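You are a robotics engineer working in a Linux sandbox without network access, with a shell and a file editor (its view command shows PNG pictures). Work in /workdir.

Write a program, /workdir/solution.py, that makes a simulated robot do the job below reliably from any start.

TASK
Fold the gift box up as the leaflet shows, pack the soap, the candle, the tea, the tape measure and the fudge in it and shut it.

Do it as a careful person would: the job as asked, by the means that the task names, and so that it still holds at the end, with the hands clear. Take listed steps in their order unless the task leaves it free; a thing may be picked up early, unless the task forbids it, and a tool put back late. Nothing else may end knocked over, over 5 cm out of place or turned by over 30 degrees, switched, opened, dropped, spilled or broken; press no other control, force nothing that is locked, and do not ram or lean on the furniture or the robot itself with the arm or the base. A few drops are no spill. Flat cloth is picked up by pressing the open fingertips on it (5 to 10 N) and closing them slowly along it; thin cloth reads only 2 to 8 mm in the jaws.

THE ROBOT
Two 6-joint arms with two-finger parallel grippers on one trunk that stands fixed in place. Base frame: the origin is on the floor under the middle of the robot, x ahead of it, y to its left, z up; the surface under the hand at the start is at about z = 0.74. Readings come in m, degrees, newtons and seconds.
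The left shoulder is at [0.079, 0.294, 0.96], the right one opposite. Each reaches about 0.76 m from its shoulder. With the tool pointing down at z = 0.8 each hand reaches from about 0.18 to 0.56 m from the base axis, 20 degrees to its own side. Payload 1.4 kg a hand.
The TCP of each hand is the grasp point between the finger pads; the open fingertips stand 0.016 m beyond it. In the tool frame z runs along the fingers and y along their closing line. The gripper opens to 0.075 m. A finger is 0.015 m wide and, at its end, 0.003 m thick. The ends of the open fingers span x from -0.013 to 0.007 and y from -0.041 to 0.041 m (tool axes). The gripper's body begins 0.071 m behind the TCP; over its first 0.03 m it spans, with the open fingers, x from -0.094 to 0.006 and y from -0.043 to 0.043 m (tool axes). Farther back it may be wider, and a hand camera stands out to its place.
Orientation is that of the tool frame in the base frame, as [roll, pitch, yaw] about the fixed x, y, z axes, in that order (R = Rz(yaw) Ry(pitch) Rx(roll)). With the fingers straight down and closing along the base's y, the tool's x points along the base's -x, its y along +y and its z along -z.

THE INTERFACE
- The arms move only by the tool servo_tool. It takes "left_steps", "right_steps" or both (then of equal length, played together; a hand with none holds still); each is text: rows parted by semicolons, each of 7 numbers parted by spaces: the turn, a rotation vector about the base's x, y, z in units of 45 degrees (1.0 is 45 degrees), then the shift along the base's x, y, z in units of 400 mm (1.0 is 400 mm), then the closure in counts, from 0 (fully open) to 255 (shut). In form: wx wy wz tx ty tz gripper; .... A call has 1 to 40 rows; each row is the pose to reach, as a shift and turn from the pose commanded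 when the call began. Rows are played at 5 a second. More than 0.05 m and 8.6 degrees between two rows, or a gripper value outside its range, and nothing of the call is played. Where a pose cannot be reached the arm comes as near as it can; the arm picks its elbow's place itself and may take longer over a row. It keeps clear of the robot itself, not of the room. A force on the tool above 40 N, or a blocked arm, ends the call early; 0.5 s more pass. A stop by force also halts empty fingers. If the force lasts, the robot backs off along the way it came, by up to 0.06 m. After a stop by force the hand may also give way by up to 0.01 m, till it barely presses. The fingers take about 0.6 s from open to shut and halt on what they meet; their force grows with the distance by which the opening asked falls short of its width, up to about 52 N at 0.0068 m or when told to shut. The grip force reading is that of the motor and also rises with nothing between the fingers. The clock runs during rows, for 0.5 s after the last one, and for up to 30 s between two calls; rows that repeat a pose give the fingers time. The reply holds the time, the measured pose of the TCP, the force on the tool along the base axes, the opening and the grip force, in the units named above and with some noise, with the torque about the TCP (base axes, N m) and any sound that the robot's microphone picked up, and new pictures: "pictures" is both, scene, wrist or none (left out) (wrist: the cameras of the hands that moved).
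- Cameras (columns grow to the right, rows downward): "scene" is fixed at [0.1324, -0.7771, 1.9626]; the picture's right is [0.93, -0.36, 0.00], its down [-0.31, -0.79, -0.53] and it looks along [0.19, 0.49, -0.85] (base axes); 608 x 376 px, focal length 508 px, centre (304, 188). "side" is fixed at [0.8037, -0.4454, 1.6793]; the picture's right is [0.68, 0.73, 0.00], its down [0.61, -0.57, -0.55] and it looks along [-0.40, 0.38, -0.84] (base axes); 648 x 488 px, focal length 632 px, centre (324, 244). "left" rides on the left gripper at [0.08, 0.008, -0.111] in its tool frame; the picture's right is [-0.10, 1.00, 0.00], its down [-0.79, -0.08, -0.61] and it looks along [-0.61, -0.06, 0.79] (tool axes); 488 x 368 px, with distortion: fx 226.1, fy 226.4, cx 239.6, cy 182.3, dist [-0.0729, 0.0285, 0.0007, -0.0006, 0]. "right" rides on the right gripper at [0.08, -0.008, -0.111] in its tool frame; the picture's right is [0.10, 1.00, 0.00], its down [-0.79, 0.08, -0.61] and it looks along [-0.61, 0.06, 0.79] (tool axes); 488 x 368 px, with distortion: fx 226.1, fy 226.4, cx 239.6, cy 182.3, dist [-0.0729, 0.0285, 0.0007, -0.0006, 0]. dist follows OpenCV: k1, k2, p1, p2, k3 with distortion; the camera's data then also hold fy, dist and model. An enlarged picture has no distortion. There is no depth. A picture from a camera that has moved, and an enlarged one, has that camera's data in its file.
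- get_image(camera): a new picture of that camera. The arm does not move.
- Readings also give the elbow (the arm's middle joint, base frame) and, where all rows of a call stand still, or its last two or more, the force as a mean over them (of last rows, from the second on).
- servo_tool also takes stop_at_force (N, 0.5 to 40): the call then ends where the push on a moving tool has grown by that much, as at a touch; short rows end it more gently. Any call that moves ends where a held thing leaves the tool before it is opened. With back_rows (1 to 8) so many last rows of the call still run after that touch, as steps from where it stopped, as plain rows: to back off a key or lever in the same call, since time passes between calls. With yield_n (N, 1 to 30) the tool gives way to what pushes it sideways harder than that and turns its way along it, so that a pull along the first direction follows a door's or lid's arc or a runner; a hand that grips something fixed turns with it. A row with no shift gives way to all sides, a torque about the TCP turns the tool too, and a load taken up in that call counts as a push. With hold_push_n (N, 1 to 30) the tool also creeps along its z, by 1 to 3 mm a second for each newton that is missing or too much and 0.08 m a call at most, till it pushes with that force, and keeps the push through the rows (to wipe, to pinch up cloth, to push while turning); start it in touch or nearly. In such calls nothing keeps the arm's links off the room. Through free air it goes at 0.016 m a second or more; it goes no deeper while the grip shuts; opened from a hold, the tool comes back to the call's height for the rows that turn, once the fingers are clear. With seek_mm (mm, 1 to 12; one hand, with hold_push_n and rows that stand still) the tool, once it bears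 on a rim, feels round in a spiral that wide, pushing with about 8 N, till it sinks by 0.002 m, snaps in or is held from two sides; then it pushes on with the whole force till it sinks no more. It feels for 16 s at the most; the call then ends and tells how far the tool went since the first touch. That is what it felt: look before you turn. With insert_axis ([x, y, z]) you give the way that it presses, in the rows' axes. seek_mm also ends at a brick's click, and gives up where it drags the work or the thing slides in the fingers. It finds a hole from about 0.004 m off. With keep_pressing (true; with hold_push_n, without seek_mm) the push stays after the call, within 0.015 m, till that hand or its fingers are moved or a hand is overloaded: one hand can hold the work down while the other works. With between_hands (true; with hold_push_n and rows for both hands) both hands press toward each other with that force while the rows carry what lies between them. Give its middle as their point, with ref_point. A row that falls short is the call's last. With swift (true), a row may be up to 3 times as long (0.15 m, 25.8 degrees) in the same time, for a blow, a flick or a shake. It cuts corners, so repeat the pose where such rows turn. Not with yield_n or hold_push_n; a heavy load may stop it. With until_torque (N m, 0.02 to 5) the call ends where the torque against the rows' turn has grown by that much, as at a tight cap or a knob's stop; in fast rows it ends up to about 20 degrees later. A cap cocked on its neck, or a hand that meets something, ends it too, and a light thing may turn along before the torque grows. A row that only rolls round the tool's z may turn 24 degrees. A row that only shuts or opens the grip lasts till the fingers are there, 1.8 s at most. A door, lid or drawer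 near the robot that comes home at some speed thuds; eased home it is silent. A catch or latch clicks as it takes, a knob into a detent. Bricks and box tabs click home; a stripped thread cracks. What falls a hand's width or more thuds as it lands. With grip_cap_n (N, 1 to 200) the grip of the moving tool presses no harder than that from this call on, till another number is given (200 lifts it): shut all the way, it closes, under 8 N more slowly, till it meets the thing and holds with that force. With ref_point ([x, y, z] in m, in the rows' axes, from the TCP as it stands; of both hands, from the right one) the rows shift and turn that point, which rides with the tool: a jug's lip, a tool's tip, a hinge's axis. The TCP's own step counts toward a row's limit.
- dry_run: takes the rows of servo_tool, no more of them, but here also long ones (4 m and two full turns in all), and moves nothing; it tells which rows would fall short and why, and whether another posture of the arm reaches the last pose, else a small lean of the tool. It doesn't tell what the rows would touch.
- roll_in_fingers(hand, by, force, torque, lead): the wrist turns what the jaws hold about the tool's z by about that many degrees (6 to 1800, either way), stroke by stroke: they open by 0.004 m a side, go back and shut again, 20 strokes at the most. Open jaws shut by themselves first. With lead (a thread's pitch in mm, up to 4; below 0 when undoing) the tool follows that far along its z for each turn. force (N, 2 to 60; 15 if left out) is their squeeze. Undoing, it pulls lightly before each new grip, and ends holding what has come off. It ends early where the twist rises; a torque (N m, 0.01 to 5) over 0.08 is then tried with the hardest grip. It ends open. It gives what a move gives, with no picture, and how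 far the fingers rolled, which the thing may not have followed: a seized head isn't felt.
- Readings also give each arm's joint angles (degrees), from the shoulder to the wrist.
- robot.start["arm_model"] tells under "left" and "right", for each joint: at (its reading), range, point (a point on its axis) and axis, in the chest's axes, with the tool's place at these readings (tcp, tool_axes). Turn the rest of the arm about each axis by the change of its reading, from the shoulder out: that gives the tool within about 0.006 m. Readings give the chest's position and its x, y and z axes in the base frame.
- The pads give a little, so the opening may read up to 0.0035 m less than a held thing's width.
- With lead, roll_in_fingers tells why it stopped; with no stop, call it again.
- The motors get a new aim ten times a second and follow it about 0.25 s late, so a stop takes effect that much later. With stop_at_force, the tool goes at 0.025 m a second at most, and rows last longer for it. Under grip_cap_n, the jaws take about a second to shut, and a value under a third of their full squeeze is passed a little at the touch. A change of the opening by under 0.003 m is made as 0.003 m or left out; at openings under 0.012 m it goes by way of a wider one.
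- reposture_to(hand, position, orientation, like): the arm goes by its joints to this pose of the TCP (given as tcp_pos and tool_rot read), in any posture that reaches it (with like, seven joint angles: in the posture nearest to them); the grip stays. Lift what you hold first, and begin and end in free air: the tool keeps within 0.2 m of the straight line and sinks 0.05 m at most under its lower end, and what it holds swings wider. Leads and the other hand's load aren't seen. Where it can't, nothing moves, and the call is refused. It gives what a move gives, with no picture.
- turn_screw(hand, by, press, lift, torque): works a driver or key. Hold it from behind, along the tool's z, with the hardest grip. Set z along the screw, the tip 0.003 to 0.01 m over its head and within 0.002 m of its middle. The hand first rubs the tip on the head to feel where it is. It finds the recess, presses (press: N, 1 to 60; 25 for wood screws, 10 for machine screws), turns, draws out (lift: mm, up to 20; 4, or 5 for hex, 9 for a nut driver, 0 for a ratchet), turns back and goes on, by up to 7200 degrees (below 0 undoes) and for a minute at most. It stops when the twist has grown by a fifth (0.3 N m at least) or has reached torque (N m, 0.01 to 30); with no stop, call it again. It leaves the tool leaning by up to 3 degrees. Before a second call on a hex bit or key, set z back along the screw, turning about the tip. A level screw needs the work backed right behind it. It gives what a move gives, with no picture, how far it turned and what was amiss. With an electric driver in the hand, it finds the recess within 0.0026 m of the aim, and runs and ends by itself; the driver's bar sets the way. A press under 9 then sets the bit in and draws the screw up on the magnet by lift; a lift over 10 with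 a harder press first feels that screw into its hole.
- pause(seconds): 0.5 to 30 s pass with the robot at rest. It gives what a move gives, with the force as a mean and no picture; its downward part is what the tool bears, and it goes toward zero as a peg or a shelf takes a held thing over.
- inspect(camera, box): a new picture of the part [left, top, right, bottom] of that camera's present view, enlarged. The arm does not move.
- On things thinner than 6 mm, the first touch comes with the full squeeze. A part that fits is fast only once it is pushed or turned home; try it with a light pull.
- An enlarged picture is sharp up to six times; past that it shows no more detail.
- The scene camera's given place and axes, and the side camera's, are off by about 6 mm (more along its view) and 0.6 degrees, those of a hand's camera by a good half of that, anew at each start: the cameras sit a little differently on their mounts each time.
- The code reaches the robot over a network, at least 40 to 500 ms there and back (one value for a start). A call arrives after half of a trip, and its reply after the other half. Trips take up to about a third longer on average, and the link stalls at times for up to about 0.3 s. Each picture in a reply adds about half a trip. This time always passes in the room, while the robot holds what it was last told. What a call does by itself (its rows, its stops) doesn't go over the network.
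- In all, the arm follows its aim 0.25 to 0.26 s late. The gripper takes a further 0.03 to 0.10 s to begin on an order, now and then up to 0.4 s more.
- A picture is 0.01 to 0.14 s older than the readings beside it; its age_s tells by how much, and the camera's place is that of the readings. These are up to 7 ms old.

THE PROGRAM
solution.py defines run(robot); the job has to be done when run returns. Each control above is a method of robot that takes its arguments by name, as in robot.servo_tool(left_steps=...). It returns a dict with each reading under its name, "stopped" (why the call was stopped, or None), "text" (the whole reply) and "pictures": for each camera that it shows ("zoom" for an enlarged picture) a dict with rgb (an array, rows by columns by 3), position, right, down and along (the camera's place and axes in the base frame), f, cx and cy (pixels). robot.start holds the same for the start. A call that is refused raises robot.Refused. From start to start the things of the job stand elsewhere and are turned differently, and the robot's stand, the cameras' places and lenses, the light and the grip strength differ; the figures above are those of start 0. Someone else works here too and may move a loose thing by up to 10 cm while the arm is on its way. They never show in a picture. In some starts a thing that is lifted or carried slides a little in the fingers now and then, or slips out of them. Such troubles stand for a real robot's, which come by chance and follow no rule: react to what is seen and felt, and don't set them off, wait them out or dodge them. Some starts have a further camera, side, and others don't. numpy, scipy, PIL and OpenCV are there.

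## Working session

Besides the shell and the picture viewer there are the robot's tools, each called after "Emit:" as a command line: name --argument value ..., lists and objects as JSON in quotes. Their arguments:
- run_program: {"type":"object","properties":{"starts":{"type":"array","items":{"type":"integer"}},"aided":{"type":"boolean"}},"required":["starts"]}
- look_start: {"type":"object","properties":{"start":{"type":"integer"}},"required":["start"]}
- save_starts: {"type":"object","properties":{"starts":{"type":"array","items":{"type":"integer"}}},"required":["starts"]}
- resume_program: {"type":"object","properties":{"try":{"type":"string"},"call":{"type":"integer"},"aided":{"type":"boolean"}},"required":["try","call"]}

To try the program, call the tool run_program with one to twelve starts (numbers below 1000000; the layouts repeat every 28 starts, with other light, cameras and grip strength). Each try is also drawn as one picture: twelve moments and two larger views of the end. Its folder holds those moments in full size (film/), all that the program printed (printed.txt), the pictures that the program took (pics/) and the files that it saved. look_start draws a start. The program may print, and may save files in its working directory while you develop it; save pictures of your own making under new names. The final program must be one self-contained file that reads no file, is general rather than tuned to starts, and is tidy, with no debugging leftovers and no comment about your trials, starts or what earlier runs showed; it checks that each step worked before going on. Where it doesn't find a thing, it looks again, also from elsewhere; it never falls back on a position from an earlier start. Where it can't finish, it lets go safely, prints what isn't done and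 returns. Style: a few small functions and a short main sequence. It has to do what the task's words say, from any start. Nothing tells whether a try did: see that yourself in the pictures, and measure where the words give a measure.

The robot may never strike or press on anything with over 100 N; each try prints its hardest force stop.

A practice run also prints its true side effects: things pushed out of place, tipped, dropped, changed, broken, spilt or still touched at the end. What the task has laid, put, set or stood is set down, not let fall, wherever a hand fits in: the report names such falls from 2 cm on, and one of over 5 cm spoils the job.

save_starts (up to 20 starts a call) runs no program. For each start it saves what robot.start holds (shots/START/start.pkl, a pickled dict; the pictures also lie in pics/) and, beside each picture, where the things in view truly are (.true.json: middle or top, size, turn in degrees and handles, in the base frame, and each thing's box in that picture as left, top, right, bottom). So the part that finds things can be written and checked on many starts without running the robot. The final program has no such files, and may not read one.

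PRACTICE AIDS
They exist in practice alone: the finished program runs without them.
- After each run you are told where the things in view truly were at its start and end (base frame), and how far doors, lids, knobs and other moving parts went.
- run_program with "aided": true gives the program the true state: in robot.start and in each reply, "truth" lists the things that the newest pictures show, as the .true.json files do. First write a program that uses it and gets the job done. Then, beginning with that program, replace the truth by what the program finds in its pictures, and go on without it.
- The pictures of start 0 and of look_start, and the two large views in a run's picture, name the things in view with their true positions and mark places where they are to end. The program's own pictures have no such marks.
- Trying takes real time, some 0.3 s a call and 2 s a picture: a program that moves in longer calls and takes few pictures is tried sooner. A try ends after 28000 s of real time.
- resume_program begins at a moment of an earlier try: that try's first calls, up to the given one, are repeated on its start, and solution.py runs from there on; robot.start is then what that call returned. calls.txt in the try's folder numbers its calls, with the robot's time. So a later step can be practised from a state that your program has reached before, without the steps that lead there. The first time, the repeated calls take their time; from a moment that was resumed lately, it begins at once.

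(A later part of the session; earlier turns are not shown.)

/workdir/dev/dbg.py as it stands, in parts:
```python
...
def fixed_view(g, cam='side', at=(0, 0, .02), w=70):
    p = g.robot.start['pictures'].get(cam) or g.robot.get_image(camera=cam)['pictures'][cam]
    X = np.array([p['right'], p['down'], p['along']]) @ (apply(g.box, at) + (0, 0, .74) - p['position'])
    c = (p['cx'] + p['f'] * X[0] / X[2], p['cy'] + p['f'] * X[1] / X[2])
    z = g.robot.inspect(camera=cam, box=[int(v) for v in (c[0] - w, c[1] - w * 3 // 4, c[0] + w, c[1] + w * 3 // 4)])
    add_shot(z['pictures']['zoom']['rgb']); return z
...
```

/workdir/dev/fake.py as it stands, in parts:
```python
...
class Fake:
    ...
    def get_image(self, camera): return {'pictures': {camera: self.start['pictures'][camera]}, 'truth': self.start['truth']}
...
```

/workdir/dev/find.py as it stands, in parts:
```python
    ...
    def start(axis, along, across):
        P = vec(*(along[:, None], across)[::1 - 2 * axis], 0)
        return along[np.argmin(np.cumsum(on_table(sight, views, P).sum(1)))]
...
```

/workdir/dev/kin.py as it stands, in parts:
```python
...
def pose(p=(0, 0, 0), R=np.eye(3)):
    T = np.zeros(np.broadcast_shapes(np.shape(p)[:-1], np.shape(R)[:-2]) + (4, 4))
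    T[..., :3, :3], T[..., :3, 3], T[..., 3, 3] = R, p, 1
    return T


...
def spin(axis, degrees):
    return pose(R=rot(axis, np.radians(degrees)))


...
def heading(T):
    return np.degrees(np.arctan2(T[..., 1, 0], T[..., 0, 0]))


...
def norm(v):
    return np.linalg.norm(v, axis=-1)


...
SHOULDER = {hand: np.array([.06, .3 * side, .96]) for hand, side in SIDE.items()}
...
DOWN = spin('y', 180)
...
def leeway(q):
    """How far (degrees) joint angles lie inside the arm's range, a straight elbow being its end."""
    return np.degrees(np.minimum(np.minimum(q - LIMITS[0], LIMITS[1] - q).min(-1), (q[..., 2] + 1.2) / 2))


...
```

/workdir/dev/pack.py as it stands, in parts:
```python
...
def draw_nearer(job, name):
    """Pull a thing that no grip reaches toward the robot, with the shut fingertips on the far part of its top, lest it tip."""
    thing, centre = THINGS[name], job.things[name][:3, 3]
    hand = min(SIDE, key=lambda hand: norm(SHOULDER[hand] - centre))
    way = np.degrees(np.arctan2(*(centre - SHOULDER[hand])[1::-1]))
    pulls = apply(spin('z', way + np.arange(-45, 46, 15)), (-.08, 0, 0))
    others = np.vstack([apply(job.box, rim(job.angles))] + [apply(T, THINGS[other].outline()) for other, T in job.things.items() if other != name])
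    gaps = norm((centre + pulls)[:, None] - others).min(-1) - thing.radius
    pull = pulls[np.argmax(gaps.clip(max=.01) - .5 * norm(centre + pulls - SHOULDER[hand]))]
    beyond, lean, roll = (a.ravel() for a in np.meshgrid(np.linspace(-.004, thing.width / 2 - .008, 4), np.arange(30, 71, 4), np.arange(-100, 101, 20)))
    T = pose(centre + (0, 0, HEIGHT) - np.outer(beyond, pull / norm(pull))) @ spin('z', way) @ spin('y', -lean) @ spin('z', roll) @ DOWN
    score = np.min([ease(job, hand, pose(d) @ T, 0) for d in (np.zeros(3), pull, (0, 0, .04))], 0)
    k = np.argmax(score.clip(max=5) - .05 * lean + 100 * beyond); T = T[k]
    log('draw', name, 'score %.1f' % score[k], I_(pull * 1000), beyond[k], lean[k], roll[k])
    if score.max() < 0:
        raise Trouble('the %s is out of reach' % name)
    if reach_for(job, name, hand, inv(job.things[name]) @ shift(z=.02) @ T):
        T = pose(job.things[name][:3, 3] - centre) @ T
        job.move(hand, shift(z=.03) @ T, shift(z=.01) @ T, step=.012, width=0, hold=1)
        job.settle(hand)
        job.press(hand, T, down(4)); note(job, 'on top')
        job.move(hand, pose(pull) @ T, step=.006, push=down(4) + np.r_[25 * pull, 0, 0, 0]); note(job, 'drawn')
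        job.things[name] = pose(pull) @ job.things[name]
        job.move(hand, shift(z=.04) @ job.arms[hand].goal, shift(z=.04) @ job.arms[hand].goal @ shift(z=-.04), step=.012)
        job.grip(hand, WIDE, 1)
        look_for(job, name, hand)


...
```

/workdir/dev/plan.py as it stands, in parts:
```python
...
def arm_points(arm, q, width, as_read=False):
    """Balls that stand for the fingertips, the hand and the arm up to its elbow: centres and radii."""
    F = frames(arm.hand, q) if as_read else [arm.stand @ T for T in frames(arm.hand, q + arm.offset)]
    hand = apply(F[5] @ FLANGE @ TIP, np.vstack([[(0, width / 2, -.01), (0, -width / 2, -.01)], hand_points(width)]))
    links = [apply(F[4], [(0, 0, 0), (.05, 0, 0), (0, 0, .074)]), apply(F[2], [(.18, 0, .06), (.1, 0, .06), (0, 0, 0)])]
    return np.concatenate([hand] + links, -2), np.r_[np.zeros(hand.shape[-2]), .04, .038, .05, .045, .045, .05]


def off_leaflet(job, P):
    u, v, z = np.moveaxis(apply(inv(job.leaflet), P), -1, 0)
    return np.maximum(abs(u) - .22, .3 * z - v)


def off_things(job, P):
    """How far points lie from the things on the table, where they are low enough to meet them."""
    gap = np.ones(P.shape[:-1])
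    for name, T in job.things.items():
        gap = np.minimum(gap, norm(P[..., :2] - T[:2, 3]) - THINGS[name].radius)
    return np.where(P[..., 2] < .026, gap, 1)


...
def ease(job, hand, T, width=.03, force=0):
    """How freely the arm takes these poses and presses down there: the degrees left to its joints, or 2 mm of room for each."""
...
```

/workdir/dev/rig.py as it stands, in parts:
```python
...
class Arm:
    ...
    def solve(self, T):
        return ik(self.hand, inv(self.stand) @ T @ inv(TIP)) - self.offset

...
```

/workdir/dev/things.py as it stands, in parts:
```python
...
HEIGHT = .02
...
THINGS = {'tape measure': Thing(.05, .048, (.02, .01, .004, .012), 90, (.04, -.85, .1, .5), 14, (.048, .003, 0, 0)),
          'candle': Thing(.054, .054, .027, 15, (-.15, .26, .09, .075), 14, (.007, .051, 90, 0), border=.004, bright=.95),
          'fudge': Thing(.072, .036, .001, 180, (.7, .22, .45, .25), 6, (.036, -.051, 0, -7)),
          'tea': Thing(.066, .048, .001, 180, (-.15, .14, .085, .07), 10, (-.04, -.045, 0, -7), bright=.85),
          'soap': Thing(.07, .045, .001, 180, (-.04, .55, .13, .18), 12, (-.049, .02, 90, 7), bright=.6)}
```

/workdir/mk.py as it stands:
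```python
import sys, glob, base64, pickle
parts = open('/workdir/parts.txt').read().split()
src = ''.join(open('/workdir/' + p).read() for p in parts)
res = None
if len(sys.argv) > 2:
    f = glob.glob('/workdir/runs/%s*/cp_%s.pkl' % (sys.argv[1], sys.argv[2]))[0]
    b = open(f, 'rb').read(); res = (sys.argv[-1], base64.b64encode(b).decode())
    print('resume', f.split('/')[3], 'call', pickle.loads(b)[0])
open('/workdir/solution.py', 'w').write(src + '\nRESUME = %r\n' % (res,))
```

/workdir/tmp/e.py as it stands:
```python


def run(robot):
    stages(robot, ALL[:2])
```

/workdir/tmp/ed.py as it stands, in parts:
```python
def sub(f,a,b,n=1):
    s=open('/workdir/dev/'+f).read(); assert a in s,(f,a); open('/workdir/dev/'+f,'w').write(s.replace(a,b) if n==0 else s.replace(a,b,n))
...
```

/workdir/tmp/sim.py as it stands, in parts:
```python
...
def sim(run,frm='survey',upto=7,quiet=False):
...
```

```bash
cd /workdir && cat tmp/sim.py && cat tmp/simall.sh && cat /tmp/sim_068_start5.txt | tail -20; cat tmp/vl.py; cat tmp/ed.py; cat show.sh
```

```text
"""Ideal-world planner test: python3 tmp/sim.py RUN [FROM] ; uses cp_survey of that run"""
exec(open('/workdir/tmp/vl.py').read())
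import os; os.makedirs('/tmp/fk',exist_ok=True)
class R:
    def __init__(s): s.start=pickle.load(open('/workdir/shots/2/start.pkl','rb')); s.now=dict(s.start); s.t=0; s.calls=0; s.w=.06
    def servo_tool(s,**k):
        s.calls+=1; r=dict(s.now,text='',stopped=None)
        for h in SIDE:
            if h+'_steps' in k:
                T0=G.arms[h].sent; rows=np.array([x.split() for x in k[h+'_steps'].split(';')],float)
                for i,x in enumerate(rows):
                    T=pose(T0[:3,3]+.4*x[3:6],Rotation.from_rotvec(x[:3]*np.pi/4).as_matrix()@T0[:3,:3]); q=ik(h,T)
                    if leeway(q)<-1: print('  !! leeway',h,round(leeway(q),1),np.degrees(q).round()); break
                q=np.degrees(G.arms[h].solve(G.arms[h].goal)); sd=SIDE[h]
                r[h+'_joint angles']=[-sd*q[0],q[1],0,q[2]+90,q[3]+90,sd*q[4]+90,sd*q[5]]
                r[h+'_grip_width']=max(s.w if k.get('grip_cap_n',99)<19 else .003,.075*(1-rows[-1,6]/255))
        r['time_s']+=.2*len(rows)+.8; s.now=r; return r
rng=np.random.default_rng(1)
def sim(run,frm='survey',upto=7,quiet=False):
    global G, look_at_box, look_for, grip_as_seen, note, reach_for
    r=R(); G=g=Job(r); restore(g,base64.b64encode(open(glob.glob('/workdir/runs/%s*/cp_%s.pkl'%(run,frm))[0],'rb').read()))
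    for h,a in g.arms.items():
        q=np.degrees(a.q); sd=SIDE[h]; r.now[h+'_joint angles']=[-sd*q[0],q[1],0,q[2]+90,q[3]+90,sd*q[4]+90,sd*q[5]]
    if 1:
        V=load(run); g.sight.x[WOBBLE]=0; g.things={n:search_table(g,[mkview(d) for d in V[:7]],n) for n in THINGS}
    def look_at_box(job,hand,turned=(),slid=0):
        r.w=.06
        k=1 if slid>.01 else .35
        job.box=job.box@shift(y=.06)@planar(*(rng.normal(size=3)*(.007*k,.007*k,3*k*k)))@shift(y=-.06)
        if job.angles['FW']>80: job.angles.update(WT=90,IW=90,FW=90)
    def look_for(job,name,hand): r.w=THINGS[name].width; return True
    note=lambda *a:0
    names=[n for n,_ in ALL]
    for n,f in ALL[names.index(frm)+1:upto]:
        t0=time.time()
        try: f(g)
        except Trouble as e: print('TROUBLE',n,e); return g
        print('== %s %.0fs cpu %.0f'%(n,r.now['time_s'],time.time()-t0))
    if upto>=7:
        try: arrange(g, lambda: [wall_holds(g), flap_lifts(g), lid_sweeps(g)])
        except Trouble as e: print('TROUBLE lid',e)
    return g
if __name__=='__main__': sim(*sys.argv[1:3])
#!/bin/bash
printf '%s\n' "$@" | OMP_NUM_THREADS=1 OPENBLAS_NUM_THREADS=1 xargs -P 2 -I{} sh -c 'python3 tmp/sim.py {} > /tmp/sim_{}.txt 2>&1'
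for r in "$@"; do echo "$r $(grep -o 'edge [0-9.]*' runs/$r/out.txt | head -1): drags $(grep -c '^drag' /tmp/sim_$r.txt) leads $(grep -c '^lead' /tmp/sim_$r.txt) draws $(grep -c '^draw' /tmp/sim_$r.txt) leeway $(grep -c '!!' /tmp/sim_$r.txt) cpu $(grep '^==' /tmp/sim_$r.txt | awk '{s+=$5} END {print s}') $(grep '^==' /tmp/sim_$r.txt | tail -1) $(grep 'TROUBLE\|Error' /tmp/sim_$r.txt | head -1)"; done
  found tape measure 442,-366 177 fit 0.91
  found candle 558,355 -56 fit 0.74
  found fudge 468,-454 -72 fit 0.89
  found tea 775,257 -97 fit 0.79
  found soap 389,140 -124 fit 0.92
park fudge right 11.5 360,-560
park tape measure right 8.7 465,-560
park candle left 11.5 360,560
park soap left 7.7 465,560
draw tea score -3.5 -76,25,0 0.016 30 100
TROUBLE clear the tea is out of reach
import sys, pickle, time, glob
_src = ''.join(open('/workdir/' + p).read() for p in open('/workdir/parts.txt').read().split() if p != 'tmp/e.py').replace("open('out.txt', 'w')", "sys.stdout")
exec(compile(_src, 'solution', 'exec'))
def load(run):
    out=[]
    with open(glob.glob('/workdir/runs/%s*/views.pkl'%run)[0],'rb') as f:
        while True:
            try: d=pickle.load(f)
            except EOFError: return out
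            out.append(d)
def mkview(d): return View(d['camera'],dict(d['shot'],rgb=cv2.imdecode(d['png'],1)),d['gains'],d['q'])
def mksight(d):
    S=Sight.__new__(Sight); S.x,S.P,S.mounts=d['x'].copy(),d['P'].copy(),d['mounts']; return S
def draw(sight, view, x=None, k=2, size=(780,588)):
    x=view.x if x is None else x
    im=cv2.resize(np.clip(255*(view.rgb*(1.2,1,.73)/220).clip(0,1)**.8,0,255).astype(np.uint8),None,fx=k,fy=k,interpolation=cv2.INTER_CUBIC)
    m,_=sight.in_view(view,x); uv=sight.edges(view,x,m)[0]
    fits,bad=getattr(view,'fits',()),getattr(view,'belied',())
    for i,p in zip(m,uv): cv2.circle(im,tuple(int(round(v)) for v in ((p+.5)*k-.5)*8),12,(0,255,0) if i in fits else (255,0,0) if i in bad else (255,255,0),-1,cv2.LINE_AA,3)
    return cv2.resize(im,size,interpolation=cv2.INTER_AREA)
def sheet(ims,n=2,name='m'):
    ims=ims+[0*ims[0]]*(-len(ims)%n); cv2.imwrite('/workdir/tmp/%s.png'%name,np.vstack([np.hstack(ims[i:i+n]) for i in range(0,len(ims),n)])[...,::-1])
def sub(f,a,b,n=1):
    s=open('/workdir/dev/'+f).read(); assert a in s,(f,a); open('/workdir/dev/'+f,'w').write(s.replace(a,b) if n==0 else s.replace(a,b,n))
def cut(f,a,b,new):
    s=open('/workdir/dev/'+f).read(); i=s.index(a); j=s.index(b,i) if b else len(s); open('/workdir/dev/'+f,'w').write(s[:i]+new+s[j:])
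#!/bin/bash
d=$(ls -d /workdir/runs/*${1}* | tail -1); sed 's/array//g; s/ w 0.0 f 4.//g' $d/out.txt | cut -c1-${2:-170}; tail -5 $d/printed.txt; echo $d
```

```bash
cd /workdir && cat > tmp/d5.py <<'E'
exec(open('/workdir/tmp/sim.py').read().replace("if __name__=='__main__'","if 0"))
g=sim('068_start5','survey',2)
job=g; name='tea'; hand='left'
thing, centre = THINGS[name], job.things[name][:3, 3]
print('leaflet',job.leaflet[:2,3],heading(job.leaflet),'off',off_leaflet(job,centre), 'edge',job.edge)
way = np.degrees(np.arctan2(*(centre - SHOULDER[hand])[1::-1]))
pull=np.array([-.076,.025,0])
for b in (-.015,-.004,.006,.016):
  for lean in (30,40,50,60,70):
    roll=np.arange(-100,101,20)
    T = pose(centre + (0, 0, HEIGHT) - b*pull / norm(pull)) @ spin('z', way) @ spin('y', -lean) @ spin('z', roll) @ DOWN
    q=job.arms[hand].solve(T); P,r=arm_points(job.arms[hand],q,0)
    print(b,lean,leeway(q).round(0), ((off_leaflet(job,P)-.015-r).min(-1)*1000).round()[5], (off_things(job, P[..., 2:-6, :]).min(-1)*1000).round()[5],((P[..., 2] - r)[..., 2:].min(-1)*1000).round()[5])
E
python3 tmp/d5.py | tail -24
```

```text
park soap left 7.7 465,560
draw tea score -3.5 -76,25,0 0.016 30 100
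TROUBLE clear the tea is out of reach
leaflet [ 0.7829 -0.0584] -88.84916619427918 off 0.0959068410812168 edge 0.30000000000000016
-0.015 30 [-4. -4. -4. -4. -4. -4. -4. -4. -4. -4. -4.] 80.0 1000.0 29.0
-0.015 40 [-4. -4. -4. -4. -4. -4. -4. -4. -4. -4. -4.] 64.0 1000.0 30.0
-0.015 50 [15. 12.  8.  3. -4. -4. -4.  2.  7. 12. 15.] 56.0 136.0 11.0
-0.015 60 [20. 20. 18. 17. 16. 15. 16. 17. 18. 19. 21.] 63.0 -3.0 -16.0
-0.015 70 [19. 23. 23. 22. 22. 22. 22. 22. 22. 23. 20.] 64.0 -2.0 -42.0
-0.004 30 [-4. -4. -4. -4. -4. -4. -4. -4. -4. -4. -4.] 80.0 1000.0 28.0
-0.004 40 [-4. -4. -4. -4. -4. -4. -4. -4. -4. -4. -4.] 62.0 1000.0 30.0
-0.004 50 [11.  6. -4. -4. -4. -4. -4. -4. -4.  6. 11.] 56.0 136.0 11.0
-0.004 60 [18. 16. 15. 13. 12. 11. 12. 13. 15. 16. 18.] 60.0 -12.0 -16.0
-0.004 70 [19. 20. 20. 19. 19. 19. 19. 19. 20. 20. 20.] 61.0 -11.0 -42.0
0.006 30 [-4. -4. -4. -4. -4. -4. -4. -4. -4. -4. -4.] 80.0 1000.0 28.0
0.006 40 [-4. -4. -4. -4. -4. -4. -4. -4. -4. -4. -4.] 59.0 1000.0 30.0
0.006 50 [ 6. -4. -4. -4. -4. -4. -4. -4. -4. -4.  6.] 56.0 136.0 11.0
0.006 60 [15. 13. 11.  9.  7.  6.  7.  9. 11. 13. 15.] 54.0 -20.0 -16.0
0.006 70 [18. 17. 17. 16. 16. 16. 16. 16. 17. 17. 18.] 57.0 -20.0 -42.0
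0.016 30 [-4. -4. -4. -4. -4. -4. -4. -4. -4. -4. -4.] 80.0 1000.0 27.0
0.016 40 [-4. -4. -4. -4. -4. -4. -4. -4. -4. -4. -4.] 57.0 1000.0 29.0
0.016 50 [-4. -4. -4. -4. -4. -4. -4. -4. -4. -4. -4.] 55.0 136.0 11.0
0.016 60 [11.  9.  5.  1. -4. -4. -4.  2.  6.  9. 12.] 47.0 -27.0 -16.0
0.016 70 [15. 14. 14. 13. 13. 12. 13. 13. 14. 14. 15.] 54.0 -28.0 -42.0
```

```bash
cd /workdir && python3 - <<'E'
exec(open('tmp/ed.py').read())
sub('pack.py',"np.arange(30, 71, 4)","np.arange(30, 63, 4)")
sub('pack.py',"""    score = np.min([ease(job, hand, pose(d) @ T, 0) for d in""","""    bare = copy.copy(job)
    bare.things = {other: place for other, place in job.things.items() if other != name}
    score = np.min([ease(bare, hand, pose(d) @ T, 0) for d in""")
E
tmp/simall.sh 068_start{5,2}; grep -h '^draw' /tmp/sim_068_start{5,2}.txt; sed -i 's/ALL\[:2\]/ALL/' tmp/e.py; python3 mk.py
```

```text
068_start5 edge 0.300: drags 1 leads 6 draws 2 leeway 0 cpu 21 == pack 1272s cpu 1 
068_start2 edge 0.344: drags 2 leads 7 draws 1 leeway 0 cpu 21 == pack 1263s cpu 1 
draw tea score 5.6 -76,25,0 0.016 54 -100
draw tea score 5.4 -77,23,0 0.016 30 -100
draw fudge score 12.5 -80,2,0 0.009999999999999998 38 -100
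```

```bash
cd /workdir && python3 - <<'E'
exec(open('tmp/ed.py').read())
sub('dbg.py',"""    p = g.robot.start['pictures'].get(cam) or g.robot.get_image(camera=cam)['pictures'][cam]
""","""    if not hasattr(g, '_fv'):
        try: g._fv = cam, g.robot.get_image(camera=cam)['pictures'][cam]
        except g.robot.Refused: g._fv = 'scene', g.robot.get_image(camera='scene')['pictures']['scene']
    cam, p = g._fv
""")
E
python3 mk.py
```

```text
(no output)
```

Emit:
run_program --starts '[0,1,2,3,4,5,6,7,8,9,10,12]' --aided true

```text
start 0: the program ran to its end; ended at 306 s after 119 calls; force stops 0; side effects: none; picture: runs/069_start0/film.png
truly, at the start (base frame, m): gift box middle [0.37, 0.001, 0.741], turned -175.0 degrees; soap middle [0.335, 0.28, 0.75], turned -122.0 degrees; gift box inside top [0.371, -0.001, 0.743], turned -175.0 degrees; candle middle [0.581, 0.314, 0.75], turned -38.0 degrees; tea middle [0.545, 0.156, 0.75], turned 18.0 degrees; tape measure middle [0.319, -0.452, 0.749], turned 124.0 degrees; fudge middle [0.574, -0.197, 0.75], turned -90.0 degrees; gift box inner wall middle [0.355, 0.171, 0.741], turned to 0.0 degrees (shut 90.0, open 0.0); gift box wall top middle [0.357, 0.144, 0.741], turned to -0.0 degrees (shut 90.0, open 0.0); gift box front wall middle [0.36, 0.116, 0.741], turned to -0.0 degrees (shut 90.0, open 0.0); gift box right front ear middle [0.249, 0.107, 0.741], turned to -0.0 degrees (shut 90.0, open 0.0); gift box left front ear middle [0.47, 0.128, 0.741], turned to -0.0 degrees (shut 90.0, open 0.0); gift box lid flap middle [0.401, -0.332, 0.741], turned to 0.0 degrees (shut 90.0, open 0.0); gift box right side middle [0.26, -0.01, 0.741], turned to 0.0 degrees (shut 90.0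, open 0.0); gift box right lid wing middle [0.291, -0.238, 0.741], turned to 0.0 degrees (shut 90.0, open 0.0); gift box left side middle [0.481, 0.011, 0.741], turned to 0.0 degrees (shut 90.0, open 0.0)
truly, at the end (base frame, m): gift box middle [0.369, 0.0, 0.741], turned -174.0 degrees; soap middle [0.382, 0.547, 0.75], turned -151.0 degrees; gift box inside top [0.369, -0.002, 0.743], turned -174.0 degrees; candle middle [0.283, 0.55, 0.75], turned -34.0 degrees; tea middle [0.475, 0.549, 0.75], turned 28.0 degrees; tape measure middle [0.247, -0.567, 0.749], turned -62.0 degrees; fudge middle [0.358, -0.572, 0.75], turned 124.0 degrees; gift box left side middle [0.479, 0.011, 0.745], turned to 7.6 degrees (shut 90.0, open 0.0); gift box left front ear middle [0.468, 0.128, 0.745], turned to 0.0 degrees (shut 90.0, open 0.0); gift box front wall middle [0.358, 0.116, 0.742], turned to 0.1 degrees (shut 90.0, open 0.0); gift box wall top middle [0.355, 0.144, 0.742], turned to -0.0 degrees (shut 90.0, open 0.0); gift box inner wall middle [0.352, 0.171, 0.742], turned to -0.0 degrees (shut 90.0, open 0.0); gift box left back ear middle [0.49, -0.105, 0.745], turned to 0.0 degrees (shut 90.0, open 0.0); gift box back wall middle [0.38, -0.116, 0.742], turned to 0.0 degrees (shut 90.0, open 0.0); gift box right side middle [0.258, -0.011, 0.741], turned to -0.0 degrees (shut 90.0, open 0.0); gift box right front ear middle [0.247, 0.106, 0.742], turned to 0.1 degrees (shut 90.0, open 0.0)
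truly, parts that move: gift box inner wall turns from 90 (shut) to 0 (open) degrees: 0 at the start, 0 to 0 on the way, -0 at the end; gift box wall top turns from 90 (shut) to 0 (open) degrees: -0 at the start, -0 to -0 on the way, -0 at the end; gift box front wall turns from 90 (shut) to 0 (open) degrees: -0 at the start, -0 to 0.1 on the way, 0.1 at the end; gift box right front ear turns from 90 (shut) to 0 (open) degrees: -0 at the start, -0 to 0.1 on the way, 0.1 at the end; gift box left front ear turns from 90 (shut) to 0 (open) degrees: -0 at the start, -0 to -0 on the way, 0 at the end; gift box lid flap turns from 90 (shut) to 0 (open) degrees: 0 at the start, 0 to 0 on the way, 0 at the end; gift box right side turns from 90 (shut) to 0 (open) degrees: 0 at the start, 0 to 0 on the way, -0 at the end; gift box right lid wing turns from 90 (shut) to 0 (open) degrees: 0 at the start, 0 to 0 on the way, 0 at the end

start 1: the program crashed; ended at 11 s after 11 calls; force stops 0; side effects: none; picture: runs/069_start1/film.png
truly, at the start (base frame, m): gift box middle [0.38, 0.093, 0.741], turned 156.0 degrees; soap middle [0.312, 0.461, 0.75], turned 132.0 degrees; gift box inside top [0.379, 0.091, 0.743], turned 156.0 degrees; candle middle [0.427, 0.374, 0.75], turned 95.0 degrees; tea middle [0.545, 0.331, 0.75], turned 177.0 degrees; tape measure middle [0.326, -0.393, 0.749], turned -90.0 degrees; fudge middle [0.54, -0.351, 0.75], turned 144.0 degrees; gift box right side middle [0.279, 0.138, 0.741], turned to 0.0 degrees (shut 90.0, open 0.0); gift box right front ear middle [0.326, 0.245, 0.741], turned to -0.0 degrees (shut 90.0, open 0.0); gift box right back ear middle [0.232, 0.032, 0.741], turned to 0.0 degrees (shut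 90.0, open 0.0); gift box front wall middle [0.427, 0.199, 0.741], turned to -0.0 degrees (shut 90.0, open 0.0); gift box wall top middle [0.439, 0.225, 0.741], turned to -0.0 degrees (shut 90.0, open 0.0); gift box inner wall middle [0.45, 0.25, 0.741], turned to 0.0 degrees (shut 90.0, open 0.0); gift box back wall middle [0.333, -0.013, 0.741], turned to -0.0 degrees (shut 90.0, open 0.0); gift box left side middle [0.482, 0.048, 0.741], turned to 0.0 degrees (shut 90.0, open 0.0); gift box left front ear middle [0.529, 0.155, 0.741], turned to -0.0 degrees (shut 90.0, open 0.0)
truly, at the end (base frame, m): gift box middle [0.38, 0.093, 0.741], turned 156.0 degrees; soap middle [0.312, 0.461, 0.75], turned 132.0 degrees; gift box inside top [0.379, 0.091, 0.743], turned 156.0 degrees; candle middle [0.427, 0.374, 0.75], turned 95.0 degrees; tea middle [0.545, 0.331, 0.75], turned 177.0 degrees; tape measure middle [0.326, -0.393, 0.749], turned -90.0 degrees; fudge middle [0.54, -0.351, 0.75], turned 144.0 degrees
truly, parts that move: gift box right side turns from 90 (shut) to 0 (open) degrees: 0 at the start, 0 to 0 on the way, 0 at the end; gift box right front ear turns from 90 (shut) to 0 (open) degrees: -0 at the start, -0 to -0 on the way, -0 at the end; gift box right back ear turns from 90 (shut) to 0 (open) degrees: 0 at the start, 0 to 0 on the way, 0 at the end; gift box front wall turns from 90 (shut) to 0 (open) degrees: -0 at the start, -0 to -0 on the way, -0 at the end; gift box wall top turns from 90 (shut) to 0 (open) degrees: -0 at the start, -0 to -0 on the way, -0 at the end; gift box inner wall turns from 90 (shut) to 0 (open) degrees: 0 at the start, 0 to 0 on the way, 0 at the end; gift box back wall turns from 90 (shut) to 0 (open)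 degrees: -0 at the start, -0 to -0 on the way, -0 at the end; gift box left side turns from 90 (shut) to 0 (open) degrees: 0 at the start, 0 to 0 on the way, 0 at the end
Traceback (most recent call last):
  File "solution.py", line 1928, in stages
    step(g); checkpoint(g, name)
    ~~~~^^^
  File "solution.py", line 1944, in survey
    _survey(job)
    ~~~~~~~^^^^^
  File "solution.py", line 1054, in survey
    raise Trouble('the flat box is nowhere to be seen')
<run_path>.Trouble: the flat box is nowhere to be seen

During handling of the above exception, another exception occurred:

Traceback (most recent call last):
  File "solution.py", line 1980, in run
    stages(robot, ALL)
    ~~~~~~^^^^^^^^^^^^
  File "solution.py", line 1930, in stages
    log('TROUBLE', e); note(g)
                       ~~~~^^^
  File "solution.py", line 1876, in note
    B = g.box
        ^^^^^
AttributeError: 'Job' object has no attribute 'box'

start 2: the program ran to its end; ended at 294 s after 141 calls; force stops 0; side effects: none; picture: runs/069_start2/film.png
truly, at the start (base frame, m): gift box middle [0.548, 0.108, 0.741], turned 154.0 degrees; soap middle [0.561, 0.434, 0.75], turned -79.0 degrees; gift box inside top [0.547, 0.107, 0.743], turned 154.0 degrees; candle middle [0.529, 0.333, 0.75], turned -179.0 degrees; tea middle [0.461, 0.45, 0.75], turned 66.0 degrees; tape measure middle [0.502, -0.271, 0.749], turned -123.0 degrees; fudge middle [0.723, -0.326, 0.75], turned 108.0 degrees; gift box lid flap middle [0.402, -0.192, 0.741], turned to 0.0 degrees (shut 90.0, open 0.0); gift box right front ear middle [0.5, 0.262, 0.741], turned to -0.0 degrees (shut 90.0, open 0.0); gift box lid middle [0.448, -0.096, 0.741], turned to 0.0 degrees (shut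 90.0, open 0.0)
truly, at the end (base frame, m): gift box middle [0.515, -0.07, 0.741], turned 147.0 degrees; soap middle [0.519, 0.556, 0.75], turned 53.0 degrees; gift box inside top [0.514, -0.071, 0.743], turned 147.0 degrees; candle middle [0.435, 0.468, 0.75], turned -121.0 degrees; tea middle [0.411, 0.554, 0.75], turned 29.0 degrees; tape measure middle [0.399, -0.559, 0.749], turned -121.0 degrees; fudge middle [0.496, -0.561, 0.75], turned 174.0 degrees; gift box right side middle [0.422, -0.01, 0.748], turned to 14.4 degrees (shut 90.0, open 0.0); gift box right back ear middle [0.359, -0.108, 0.748], turned to 0.2 degrees (shut 90.0, open 0.0); gift box back wall middle [0.452, -0.168, 0.741], turned to 0.0 degrees (shut 90.0, open 0.0); gift box right front ear middle [0.486, 0.088, 0.748], turned to 0.3 degrees (shut 90.0, open 0.0); gift box right lid wing middle [0.305, -0.209, 0.742], turned to 0.6 degrees (shut 90.0, open 0.0); gift box lid middle [0.392, -0.261, 0.741], turned to -0.0 degrees (shut 90.0, open 0.0); gift box front wall middle [0.578, 0.028, 0.742], turned to 0.4 degrees (shut 90.0, open 0.0); gift box left side middle [0.608, -0.13, 0.742], turned to 0.3 degrees (shut 90.0, open 0.0); gift box left back ear middle [0.545, -0.227, 0.742], turned to 0.0 degrees (shut 90.0, open 0.0)
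truly, parts that move: gift box lid flap turns from 90 (shut) to 0 (open) degrees: 0 at the start, 0 to 0.3 on the way, 0.3 at the end; gift box right front ear turns from 90 (shut) to 0 (open) degrees: -0 at the start, -0 to 0.4 on the way, 0.3 at the end; gift box lid turns from 90 (shut) to 0 (open) degrees: 0 at the start, -0.3 to 0.2 on the way, -0 at the end; gift box right side turns from 90 (shut) to 0 (open) degrees: 0 at the start, 0 to 35.9 on the way, 14.4 at the end; gift box right lid wing turns from 90 (shut) to 0 (open) degrees: 0 at the start, 0 to 0.6 on the way, 0.6 at the end; gift box left lid wing turns from 90 (shut) to 0 (open) degrees: 0 at the start, 0 to 0.4 on the way, 0.4 at the end; gift box right back ear turns from 90 (shut) to 0 (open) degrees: 0 at the start, 0 to 0.2 on the way, 0.2 at the end; gift box front wall turns from 90 (shut) to 0 (open) degrees: -0 at the start, -0 to 0.5 on the way, 0.4 at the end

start 3: the program ran to its end; ended at 257 s after 105 calls; force stops 0; side effects: none; picture: runs/069_start3/film.png
truly, at the start (base frame, m): gift box middle [0.401, 0.141, 0.741], turned -175.0 degrees; soap middle [0.341, 0.383, 0.75], turned 49.0 degrees; gift box inside top [0.402, 0.14, 0.743], turned -175.0 degrees; candle middle [0.473, 0.549, 0.75], turned -160.0 degrees; tea middle [0.447, 0.423, 0.75], turned 102.0 degrees; tape measure middle [0.409, -0.384, 0.749], turned 166.0 degrees; fudge middle [0.347, -0.302, 0.75], turned 177.0 degrees; gift box inner wall middle [0.388, 0.313, 0.741], turned to 0.0 degrees (shut 90.0, open 0.0); gift box wall top middle [0.39, 0.285, 0.741], turned to -0.0 degrees (shut 90.0, open 0.0); gift box front wall middle [0.392, 0.257, 0.741], turned to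 -0.0 degrees (shut 90.0, open 0.0); gift box right front ear middle [0.281, 0.25, 0.741], turned to -0.0 degrees (shut 90.0, open 0.0); gift box left front ear middle [0.503, 0.267, 0.741], turned to -0.0 degrees (shut 90.0, open 0.0); gift box right side middle [0.291, 0.133, 0.741], turned to 0.0 degrees (shut 90.0, open 0.0); gift box left side middle [0.512, 0.15, 0.741], turned to 0.0 degrees (shut 90.0, open 0.0); gift box lid flap middle [0.428, -0.191, 0.741], turned to 0.0 degrees (shut 90.0, open 0.0); gift box back wall middle [0.411, 0.026, 0.741], turned to -0.0 degrees (shut 90.0, open 0.0)
truly, at the end (base frame, m): gift box middle [0.399, 0.14, 0.741], turned -175.0 degrees; soap middle [0.396, 0.49, 0.75], turned 29.0 degrees; gift box inside top [0.399, 0.139, 0.743], turned -175.0 degrees; candle middle [0.473, 0.549, 0.75], turned -160.0 degrees; tea middle [0.32, 0.546, 0.75], turned -120.0 degrees; tape measure middle [0.304, -0.503, 0.749], turned -30.0 degrees; fudge middle [0.397, -0.503, 0.75], turned 149.0 degrees; gift box left side middle [0.51, 0.15, 0.745], turned to 7.2 degrees (shut 90.0, open 0.0); gift box left front ear middle [0.5, 0.267, 0.745], turned to 0.0 degrees (shut 90.0, open 0.0); gift box front wall middle [0.389, 0.256, 0.742], turned to 0.1 degrees (shut 90.0, open 0.0); gift box wall top middle [0.387, 0.284, 0.742], turned to -0.0 degrees (shut 90.0, open 0.0); gift box inner wall middle [0.385, 0.311, 0.742], turned to -0.0 degrees (shut 90.0, open 0.0); gift box left back ear middle [0.519, 0.034, 0.745], turned to 0.0 degrees (shut 90.0, open 0.0); gift box back wall middle [0.409, 0.025, 0.742], turned to 0.0 degrees (shut 90.0, open 0.0); gift box right side middle [0.288, 0.131, 0.741], turned to -0.0 degrees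 (shut 90.0, open 0.0); gift box right front ear middle [0.278, 0.248, 0.741], turned to -0.0 degrees (shut 90.0, open 0.0)
truly, parts that move: gift box inner wall turns from 90 (shut) to 0 (open) degrees: 0 at the start, 0 to 0 on the way, -0 at the end; gift box wall top turns from 90 (shut) to 0 (open) degrees: -0 at the start, -0 to -0 on the way, -0 at the end; gift box front wall turns from 90 (shut) to 0 (open) degrees: -0 at the start, -0 to 0.1 on the way, 0.1 at the end; gift box right front ear turns from 90 (shut) to 0 (open) degrees: -0 at the start, -0 to -0 on the way, -0 at the end; gift box left front ear turns from 90 (shut) to 0 (open) degrees: -0 at the start, -0 to -0 on the way, 0 at the end; gift box right side turns from 90 (shut) to 0 (open) degrees: 0 at the start, 0 to 0 on the way, -0 at the end; gift box left side turns from 90 (shut) to 0 (open) degrees: 0 at the start, 0 to 7.2 on the way, 7.2 at the end; gift box lid flap turns from 90 (shut) to 0 (open) degrees: 0 at the start, 0 to 0 on the way, 0 at the end

start 4: the program ran to its end; ended at 294 s after 132 calls; force stops 1, the hardest at 40 N; side effects: none; picture: runs/069_start4/film.png
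truly, at the start (base frame, m): gift box middle [0.444, 0.082, 0.741], turned -149.0 degrees; soap middle [0.673, 0.398, 0.75], turned -88.0 degrees; gift box inside top [0.445, 0.08, 0.743], turned -149.0 degrees; candle middle [0.528, 0.436, 0.75], turned 18.0 degrees; tea middle [0.317, 0.33, 0.75], turned -117.0 degrees; tape measure middle [0.51, -0.372, 0.749], turned 36.0 degrees; fudge middle [0.316, -0.167, 0.75], turned 99.0 degrees; gift box right side middle [0.349, 0.024, 0.741], turned to -0.0 degrees (shut 90.0, open 0.0); gift box right back ear middle [0.409, -0.075, 0.741], turned to 0.0 degrees (shut 90.0, open 0.0); gift box right front ear middle [0.289, 0.125, 0.741], turned to -0.0 degrees (shut 90.0, open 0.0); gift box back wall middle [0.505, -0.018, 0.741], turned to 0.0 degrees (shut 90.0, open 0.0); gift box right lid wing middle [0.477, -0.168, 0.741], turned to 0.0 degrees (shut 90.0, open 0.0); gift box front wall middle [0.384, 0.181, 0.741], turned to -0.0 degrees (shut 90.0, open 0.0); gift box wall top middle [0.37, 0.205, 0.741], turned to 0.0 degrees (shut 90.0, open 0.0); gift box inner wall middle [0.356, 0.229, 0.741], turned to 0.0 degrees (shut 90.0, open 0.0); gift box lid middle [0.562, -0.113, 0.741], turned to -0.0 degrees (shut 90.0, open 0.0)
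truly, at the end (base frame, m): gift box middle [0.447, 0.082, 0.741], turned -149.0 degrees; soap middle [0.381, 0.472, 0.75], turned -170.0 degrees; gift box inside top [0.448, 0.081, 0.743], turned -149.0 degrees; candle middle [0.306, 0.562, 0.75], turned -73.0 degrees; tea middle [0.414, 0.564, 0.75], turned -150.0 degrees; tape measure middle [0.32, -0.518, 0.749], turned -29.0 degrees; fudge middle [0.414, -0.519, 0.75], turned 150.0 degrees; gift box right side middle [0.352, 0.025, 0.742], turned to 1.1 degrees (shut 90.0, open 0.0); gift box right front ear middle [0.292, 0.127, 0.742], turned to 0.1 degrees (shut 90.0, open 0.0); gift box right back ear middle [0.411, -0.074, 0.742], turned to 0.4 degrees (shut 90.0, open 0.0); gift box front wall middle [0.388, 0.182, 0.742], turned to 0.3 degrees (shut 90.0, open 0.0); gift box back wall middle [0.506, -0.018, 0.742], turned to 0.0 degrees (shut 90.0, open 0.0); gift box wall top middle [0.374, 0.206, 0.742], turned to -0.0 degrees (shut 90.0, open 0.0); gift box inner wall middle [0.36, 0.23, 0.742], turned to -0.0 degrees (shut 90.0, open 0.0); gift box left side middle [0.543, 0.139, 0.741], turned to -0.0 degrees (shut 90.0, open 0.0); gift box right lid wing middle [0.477, -0.168, 0.742], turned to 0.1 degrees (shut 90.0, open 0.0)
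truly, parts that move: gift box right side turns from 90 (shut) to 0 (open) degrees: -0 at the start, -0 to 1.1 on the way, 1.1 at the end; gift box right back ear turns from 90 (shut) to 0 (open) degrees: 0 at the start, 0 to 0.4 on the way, 0.4 at the end; gift box right front ear turns from 90 (shut) to 0 (open) degrees: -0 at the start, -0 to 0.1 on the way, 0.1 at the end; gift box back wall turns from 90 (shut) to 0 (open) degrees: 0 at the start, 0 to 0.1 on the way, 0 at the end; gift box right lid wing turns from 90 (shut) to 0 (open) degrees: 0 at the start, 0 to 0.1 on the way, 0.1 at the end; gift box front wall turns from 90 (shut) to 0 (open) degrees: -0 at the start, -0 to 0.3 on the way, 0.3 at the end; gift box wall top turns from 90 (shut) to 0 (open) degrees: 0 at the start, 0 to 0 on the way, -0 at the end; gift box inner wall turns from 90 (shut) to 0 (open) degrees: 0 at the start, 0 to 0 on the way, -0 at the end

start 5: the program ran to its end; ended at 282 s after 134 calls; force stops 0; side effects: none; picture: runs/069_start5/film.png
truly, at the start (base frame, m): gift box middle [0.519, -0.098, 0.741], turned -17.0 degrees; soap middle [0.387, 0.142, 0.75], turned -124.0 degrees; gift box inside top [0.52, -0.096, 0.743], turned -17.0 degrees; candle middle [0.553, 0.358, 0.75], turned 23.0 degrees; tea middle [0.772, 0.263, 0.75], turned -95.0 degrees; tape measure middle [0.445, -0.361, 0.749], turned 173.0 degrees; fudge middle [0.471, -0.449, 0.75], turned -72.0 degrees; gift box left front ear middle [0.379, -0.178, 0.741], turned to -0.0 degrees (shut 90.0, open 0.0); gift box left side middle [0.413, -0.066, 0.741], turned to 0.0 degrees (shut 90.0, open 0.0); gift box front wall middle [0.486, -0.209, 0.741], turned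 to -0.0 degrees (shut 90.0, open 0.0); gift box wall top middle [0.478, -0.236, 0.741], turned to -0.0 degrees (shut 90.0, open 0.0); gift box inner wall middle [0.47, -0.262, 0.741], turned to 0.0 degrees (shut 90.0, open 0.0); gift box left back ear middle [0.446, 0.045, 0.741], turned to 0.0 degrees (shut 90.0, open 0.0); gift box right front ear middle [0.592, -0.242, 0.741], turned to -0.0 degrees (shut 90.0, open 0.0); gift box back wall middle [0.553, 0.014, 0.741], turned to -0.0 degrees (shut 90.0, open 0.0); gift box right side middle [0.626, -0.13, 0.741], turned to 0.0 degrees (shut 90.0, open 0.0)
truly, at the end (base frame, m): gift box middle [0.519, -0.098, 0.741], turned -17.0 degrees; soap middle [0.444, 0.562, 0.75], turned 31.0 degrees; gift box inside top [0.52, -0.096, 0.743], turned -17.0 degrees; candle middle [0.35, 0.556, 0.75], turned -40.0 degrees; tea middle [0.73, 0.269, 0.764], turned -95.0 degrees; tape measure middle [0.455, -0.553, 0.749], turned -30.0 degrees; fudge middle [0.361, -0.554, 0.75], turned -29.0 degrees; gift box lid flap middle [0.615, 0.222, 0.741], turned to 0.0 degrees (shut 90.0, open 0.0); gift box lid middle [0.584, 0.12, 0.741], turned to 0.0 degrees (shut 90.0, open 0.0); gift box right lid wing middle [0.682, 0.094, 0.741], turned to 0.0 degrees (shut 90.0, open 0.0); gift box left lid wing middle [0.489, 0.152, 0.741], turned to 0.0 degrees (shut 90.0, open 0.0); gift box back wall middle [0.553, 0.014, 0.741], turned to -0.0 degrees (shut 90.0, open 0.0); gift box right back ear middle [0.659, -0.019, 0.741], turned to 0.0 degrees (shut 90.0, open 0.0); gift box left back ear middle [0.446, 0.045, 0.741], turned to 0.0 degrees (shut 90.0, open 0.0); leaflet middle [0.873, -0.048, 0.873], turned -89.0 degrees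; gift box right side middle [0.626, -0.13, 0.741], turned to 0.0 degrees (shut 90.0, open 0.0)
truly, parts that move: gift box left front ear turns from 90 (shut) to 0 (open) degrees: -0 at the start, -0 to -0 on the way, -0 at the end; gift box left side turns from 90 (shut) to 0 (open) degrees: 0 at the start, 0 to 0 on the way, 0 at the end; gift box front wall turns from 90 (shut) to 0 (open) degrees: -0 at the start, -0 to -0 on the way, -0 at the end; gift box wall top turns from 90 (shut) to 0 (open) degrees: -0 at the start, -0 to -0 on the way, -0 at the end; gift box inner wall turns from 90 (shut) to 0 (open) degrees: 0 at the start, 0 to 0 on the way, 0 at the end; gift box left back ear turns from 90 (shut) to 0 (open) degrees: 0 at the start, 0 to 0 on the way, 0 at the end; gift box right front ear turns from 90 (shut) to 0 (open) degrees: -0 at the start, -0 to -0 on the way, -0 at the end; gift box back wall turns from 90 (shut) to 0 (open) degrees: -0 at the start, -0 to -0 on the way, -0 at the end

start 6: the program ran to its end; ended at 276 s after 131 calls; force stops 0; side effects: none; picture: runs/069_start6/film.png
truly, at the start (base frame, m): gift box middle [0.475, 0.12, 0.741], turned 156.0 degrees; soap middle [0.416, 0.468, 0.75], turned -36.0 degrees; gift box inside top [0.474, 0.118, 0.743], turned 156.0 degrees; candle middle [0.592, 0.562, 0.75], turned -60.0 degrees; tea middle [0.753, 0.336, 0.75], turned 39.0 degrees; tape measure middle [0.434, -0.286, 0.749], turned -128.0 degrees; fudge middle [0.572, -0.341, 0.75], turned 95.0 degrees; gift box lid flap middle [0.341, -0.186, 0.741], turned to 0.0 degrees (shut 90.0, open 0.0); gift box left lid wing middle [0.475, -0.132, 0.741], turned to 0.0 degrees (shut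 90.0, open 0.0); gift box right front ear middle [0.42, 0.272, 0.741], turned to -0.0 degrees (shut 90.0, open 0.0); gift box lid middle [0.384, -0.088, 0.741], turned to 0.0 degrees (shut 90.0, open 0.0)
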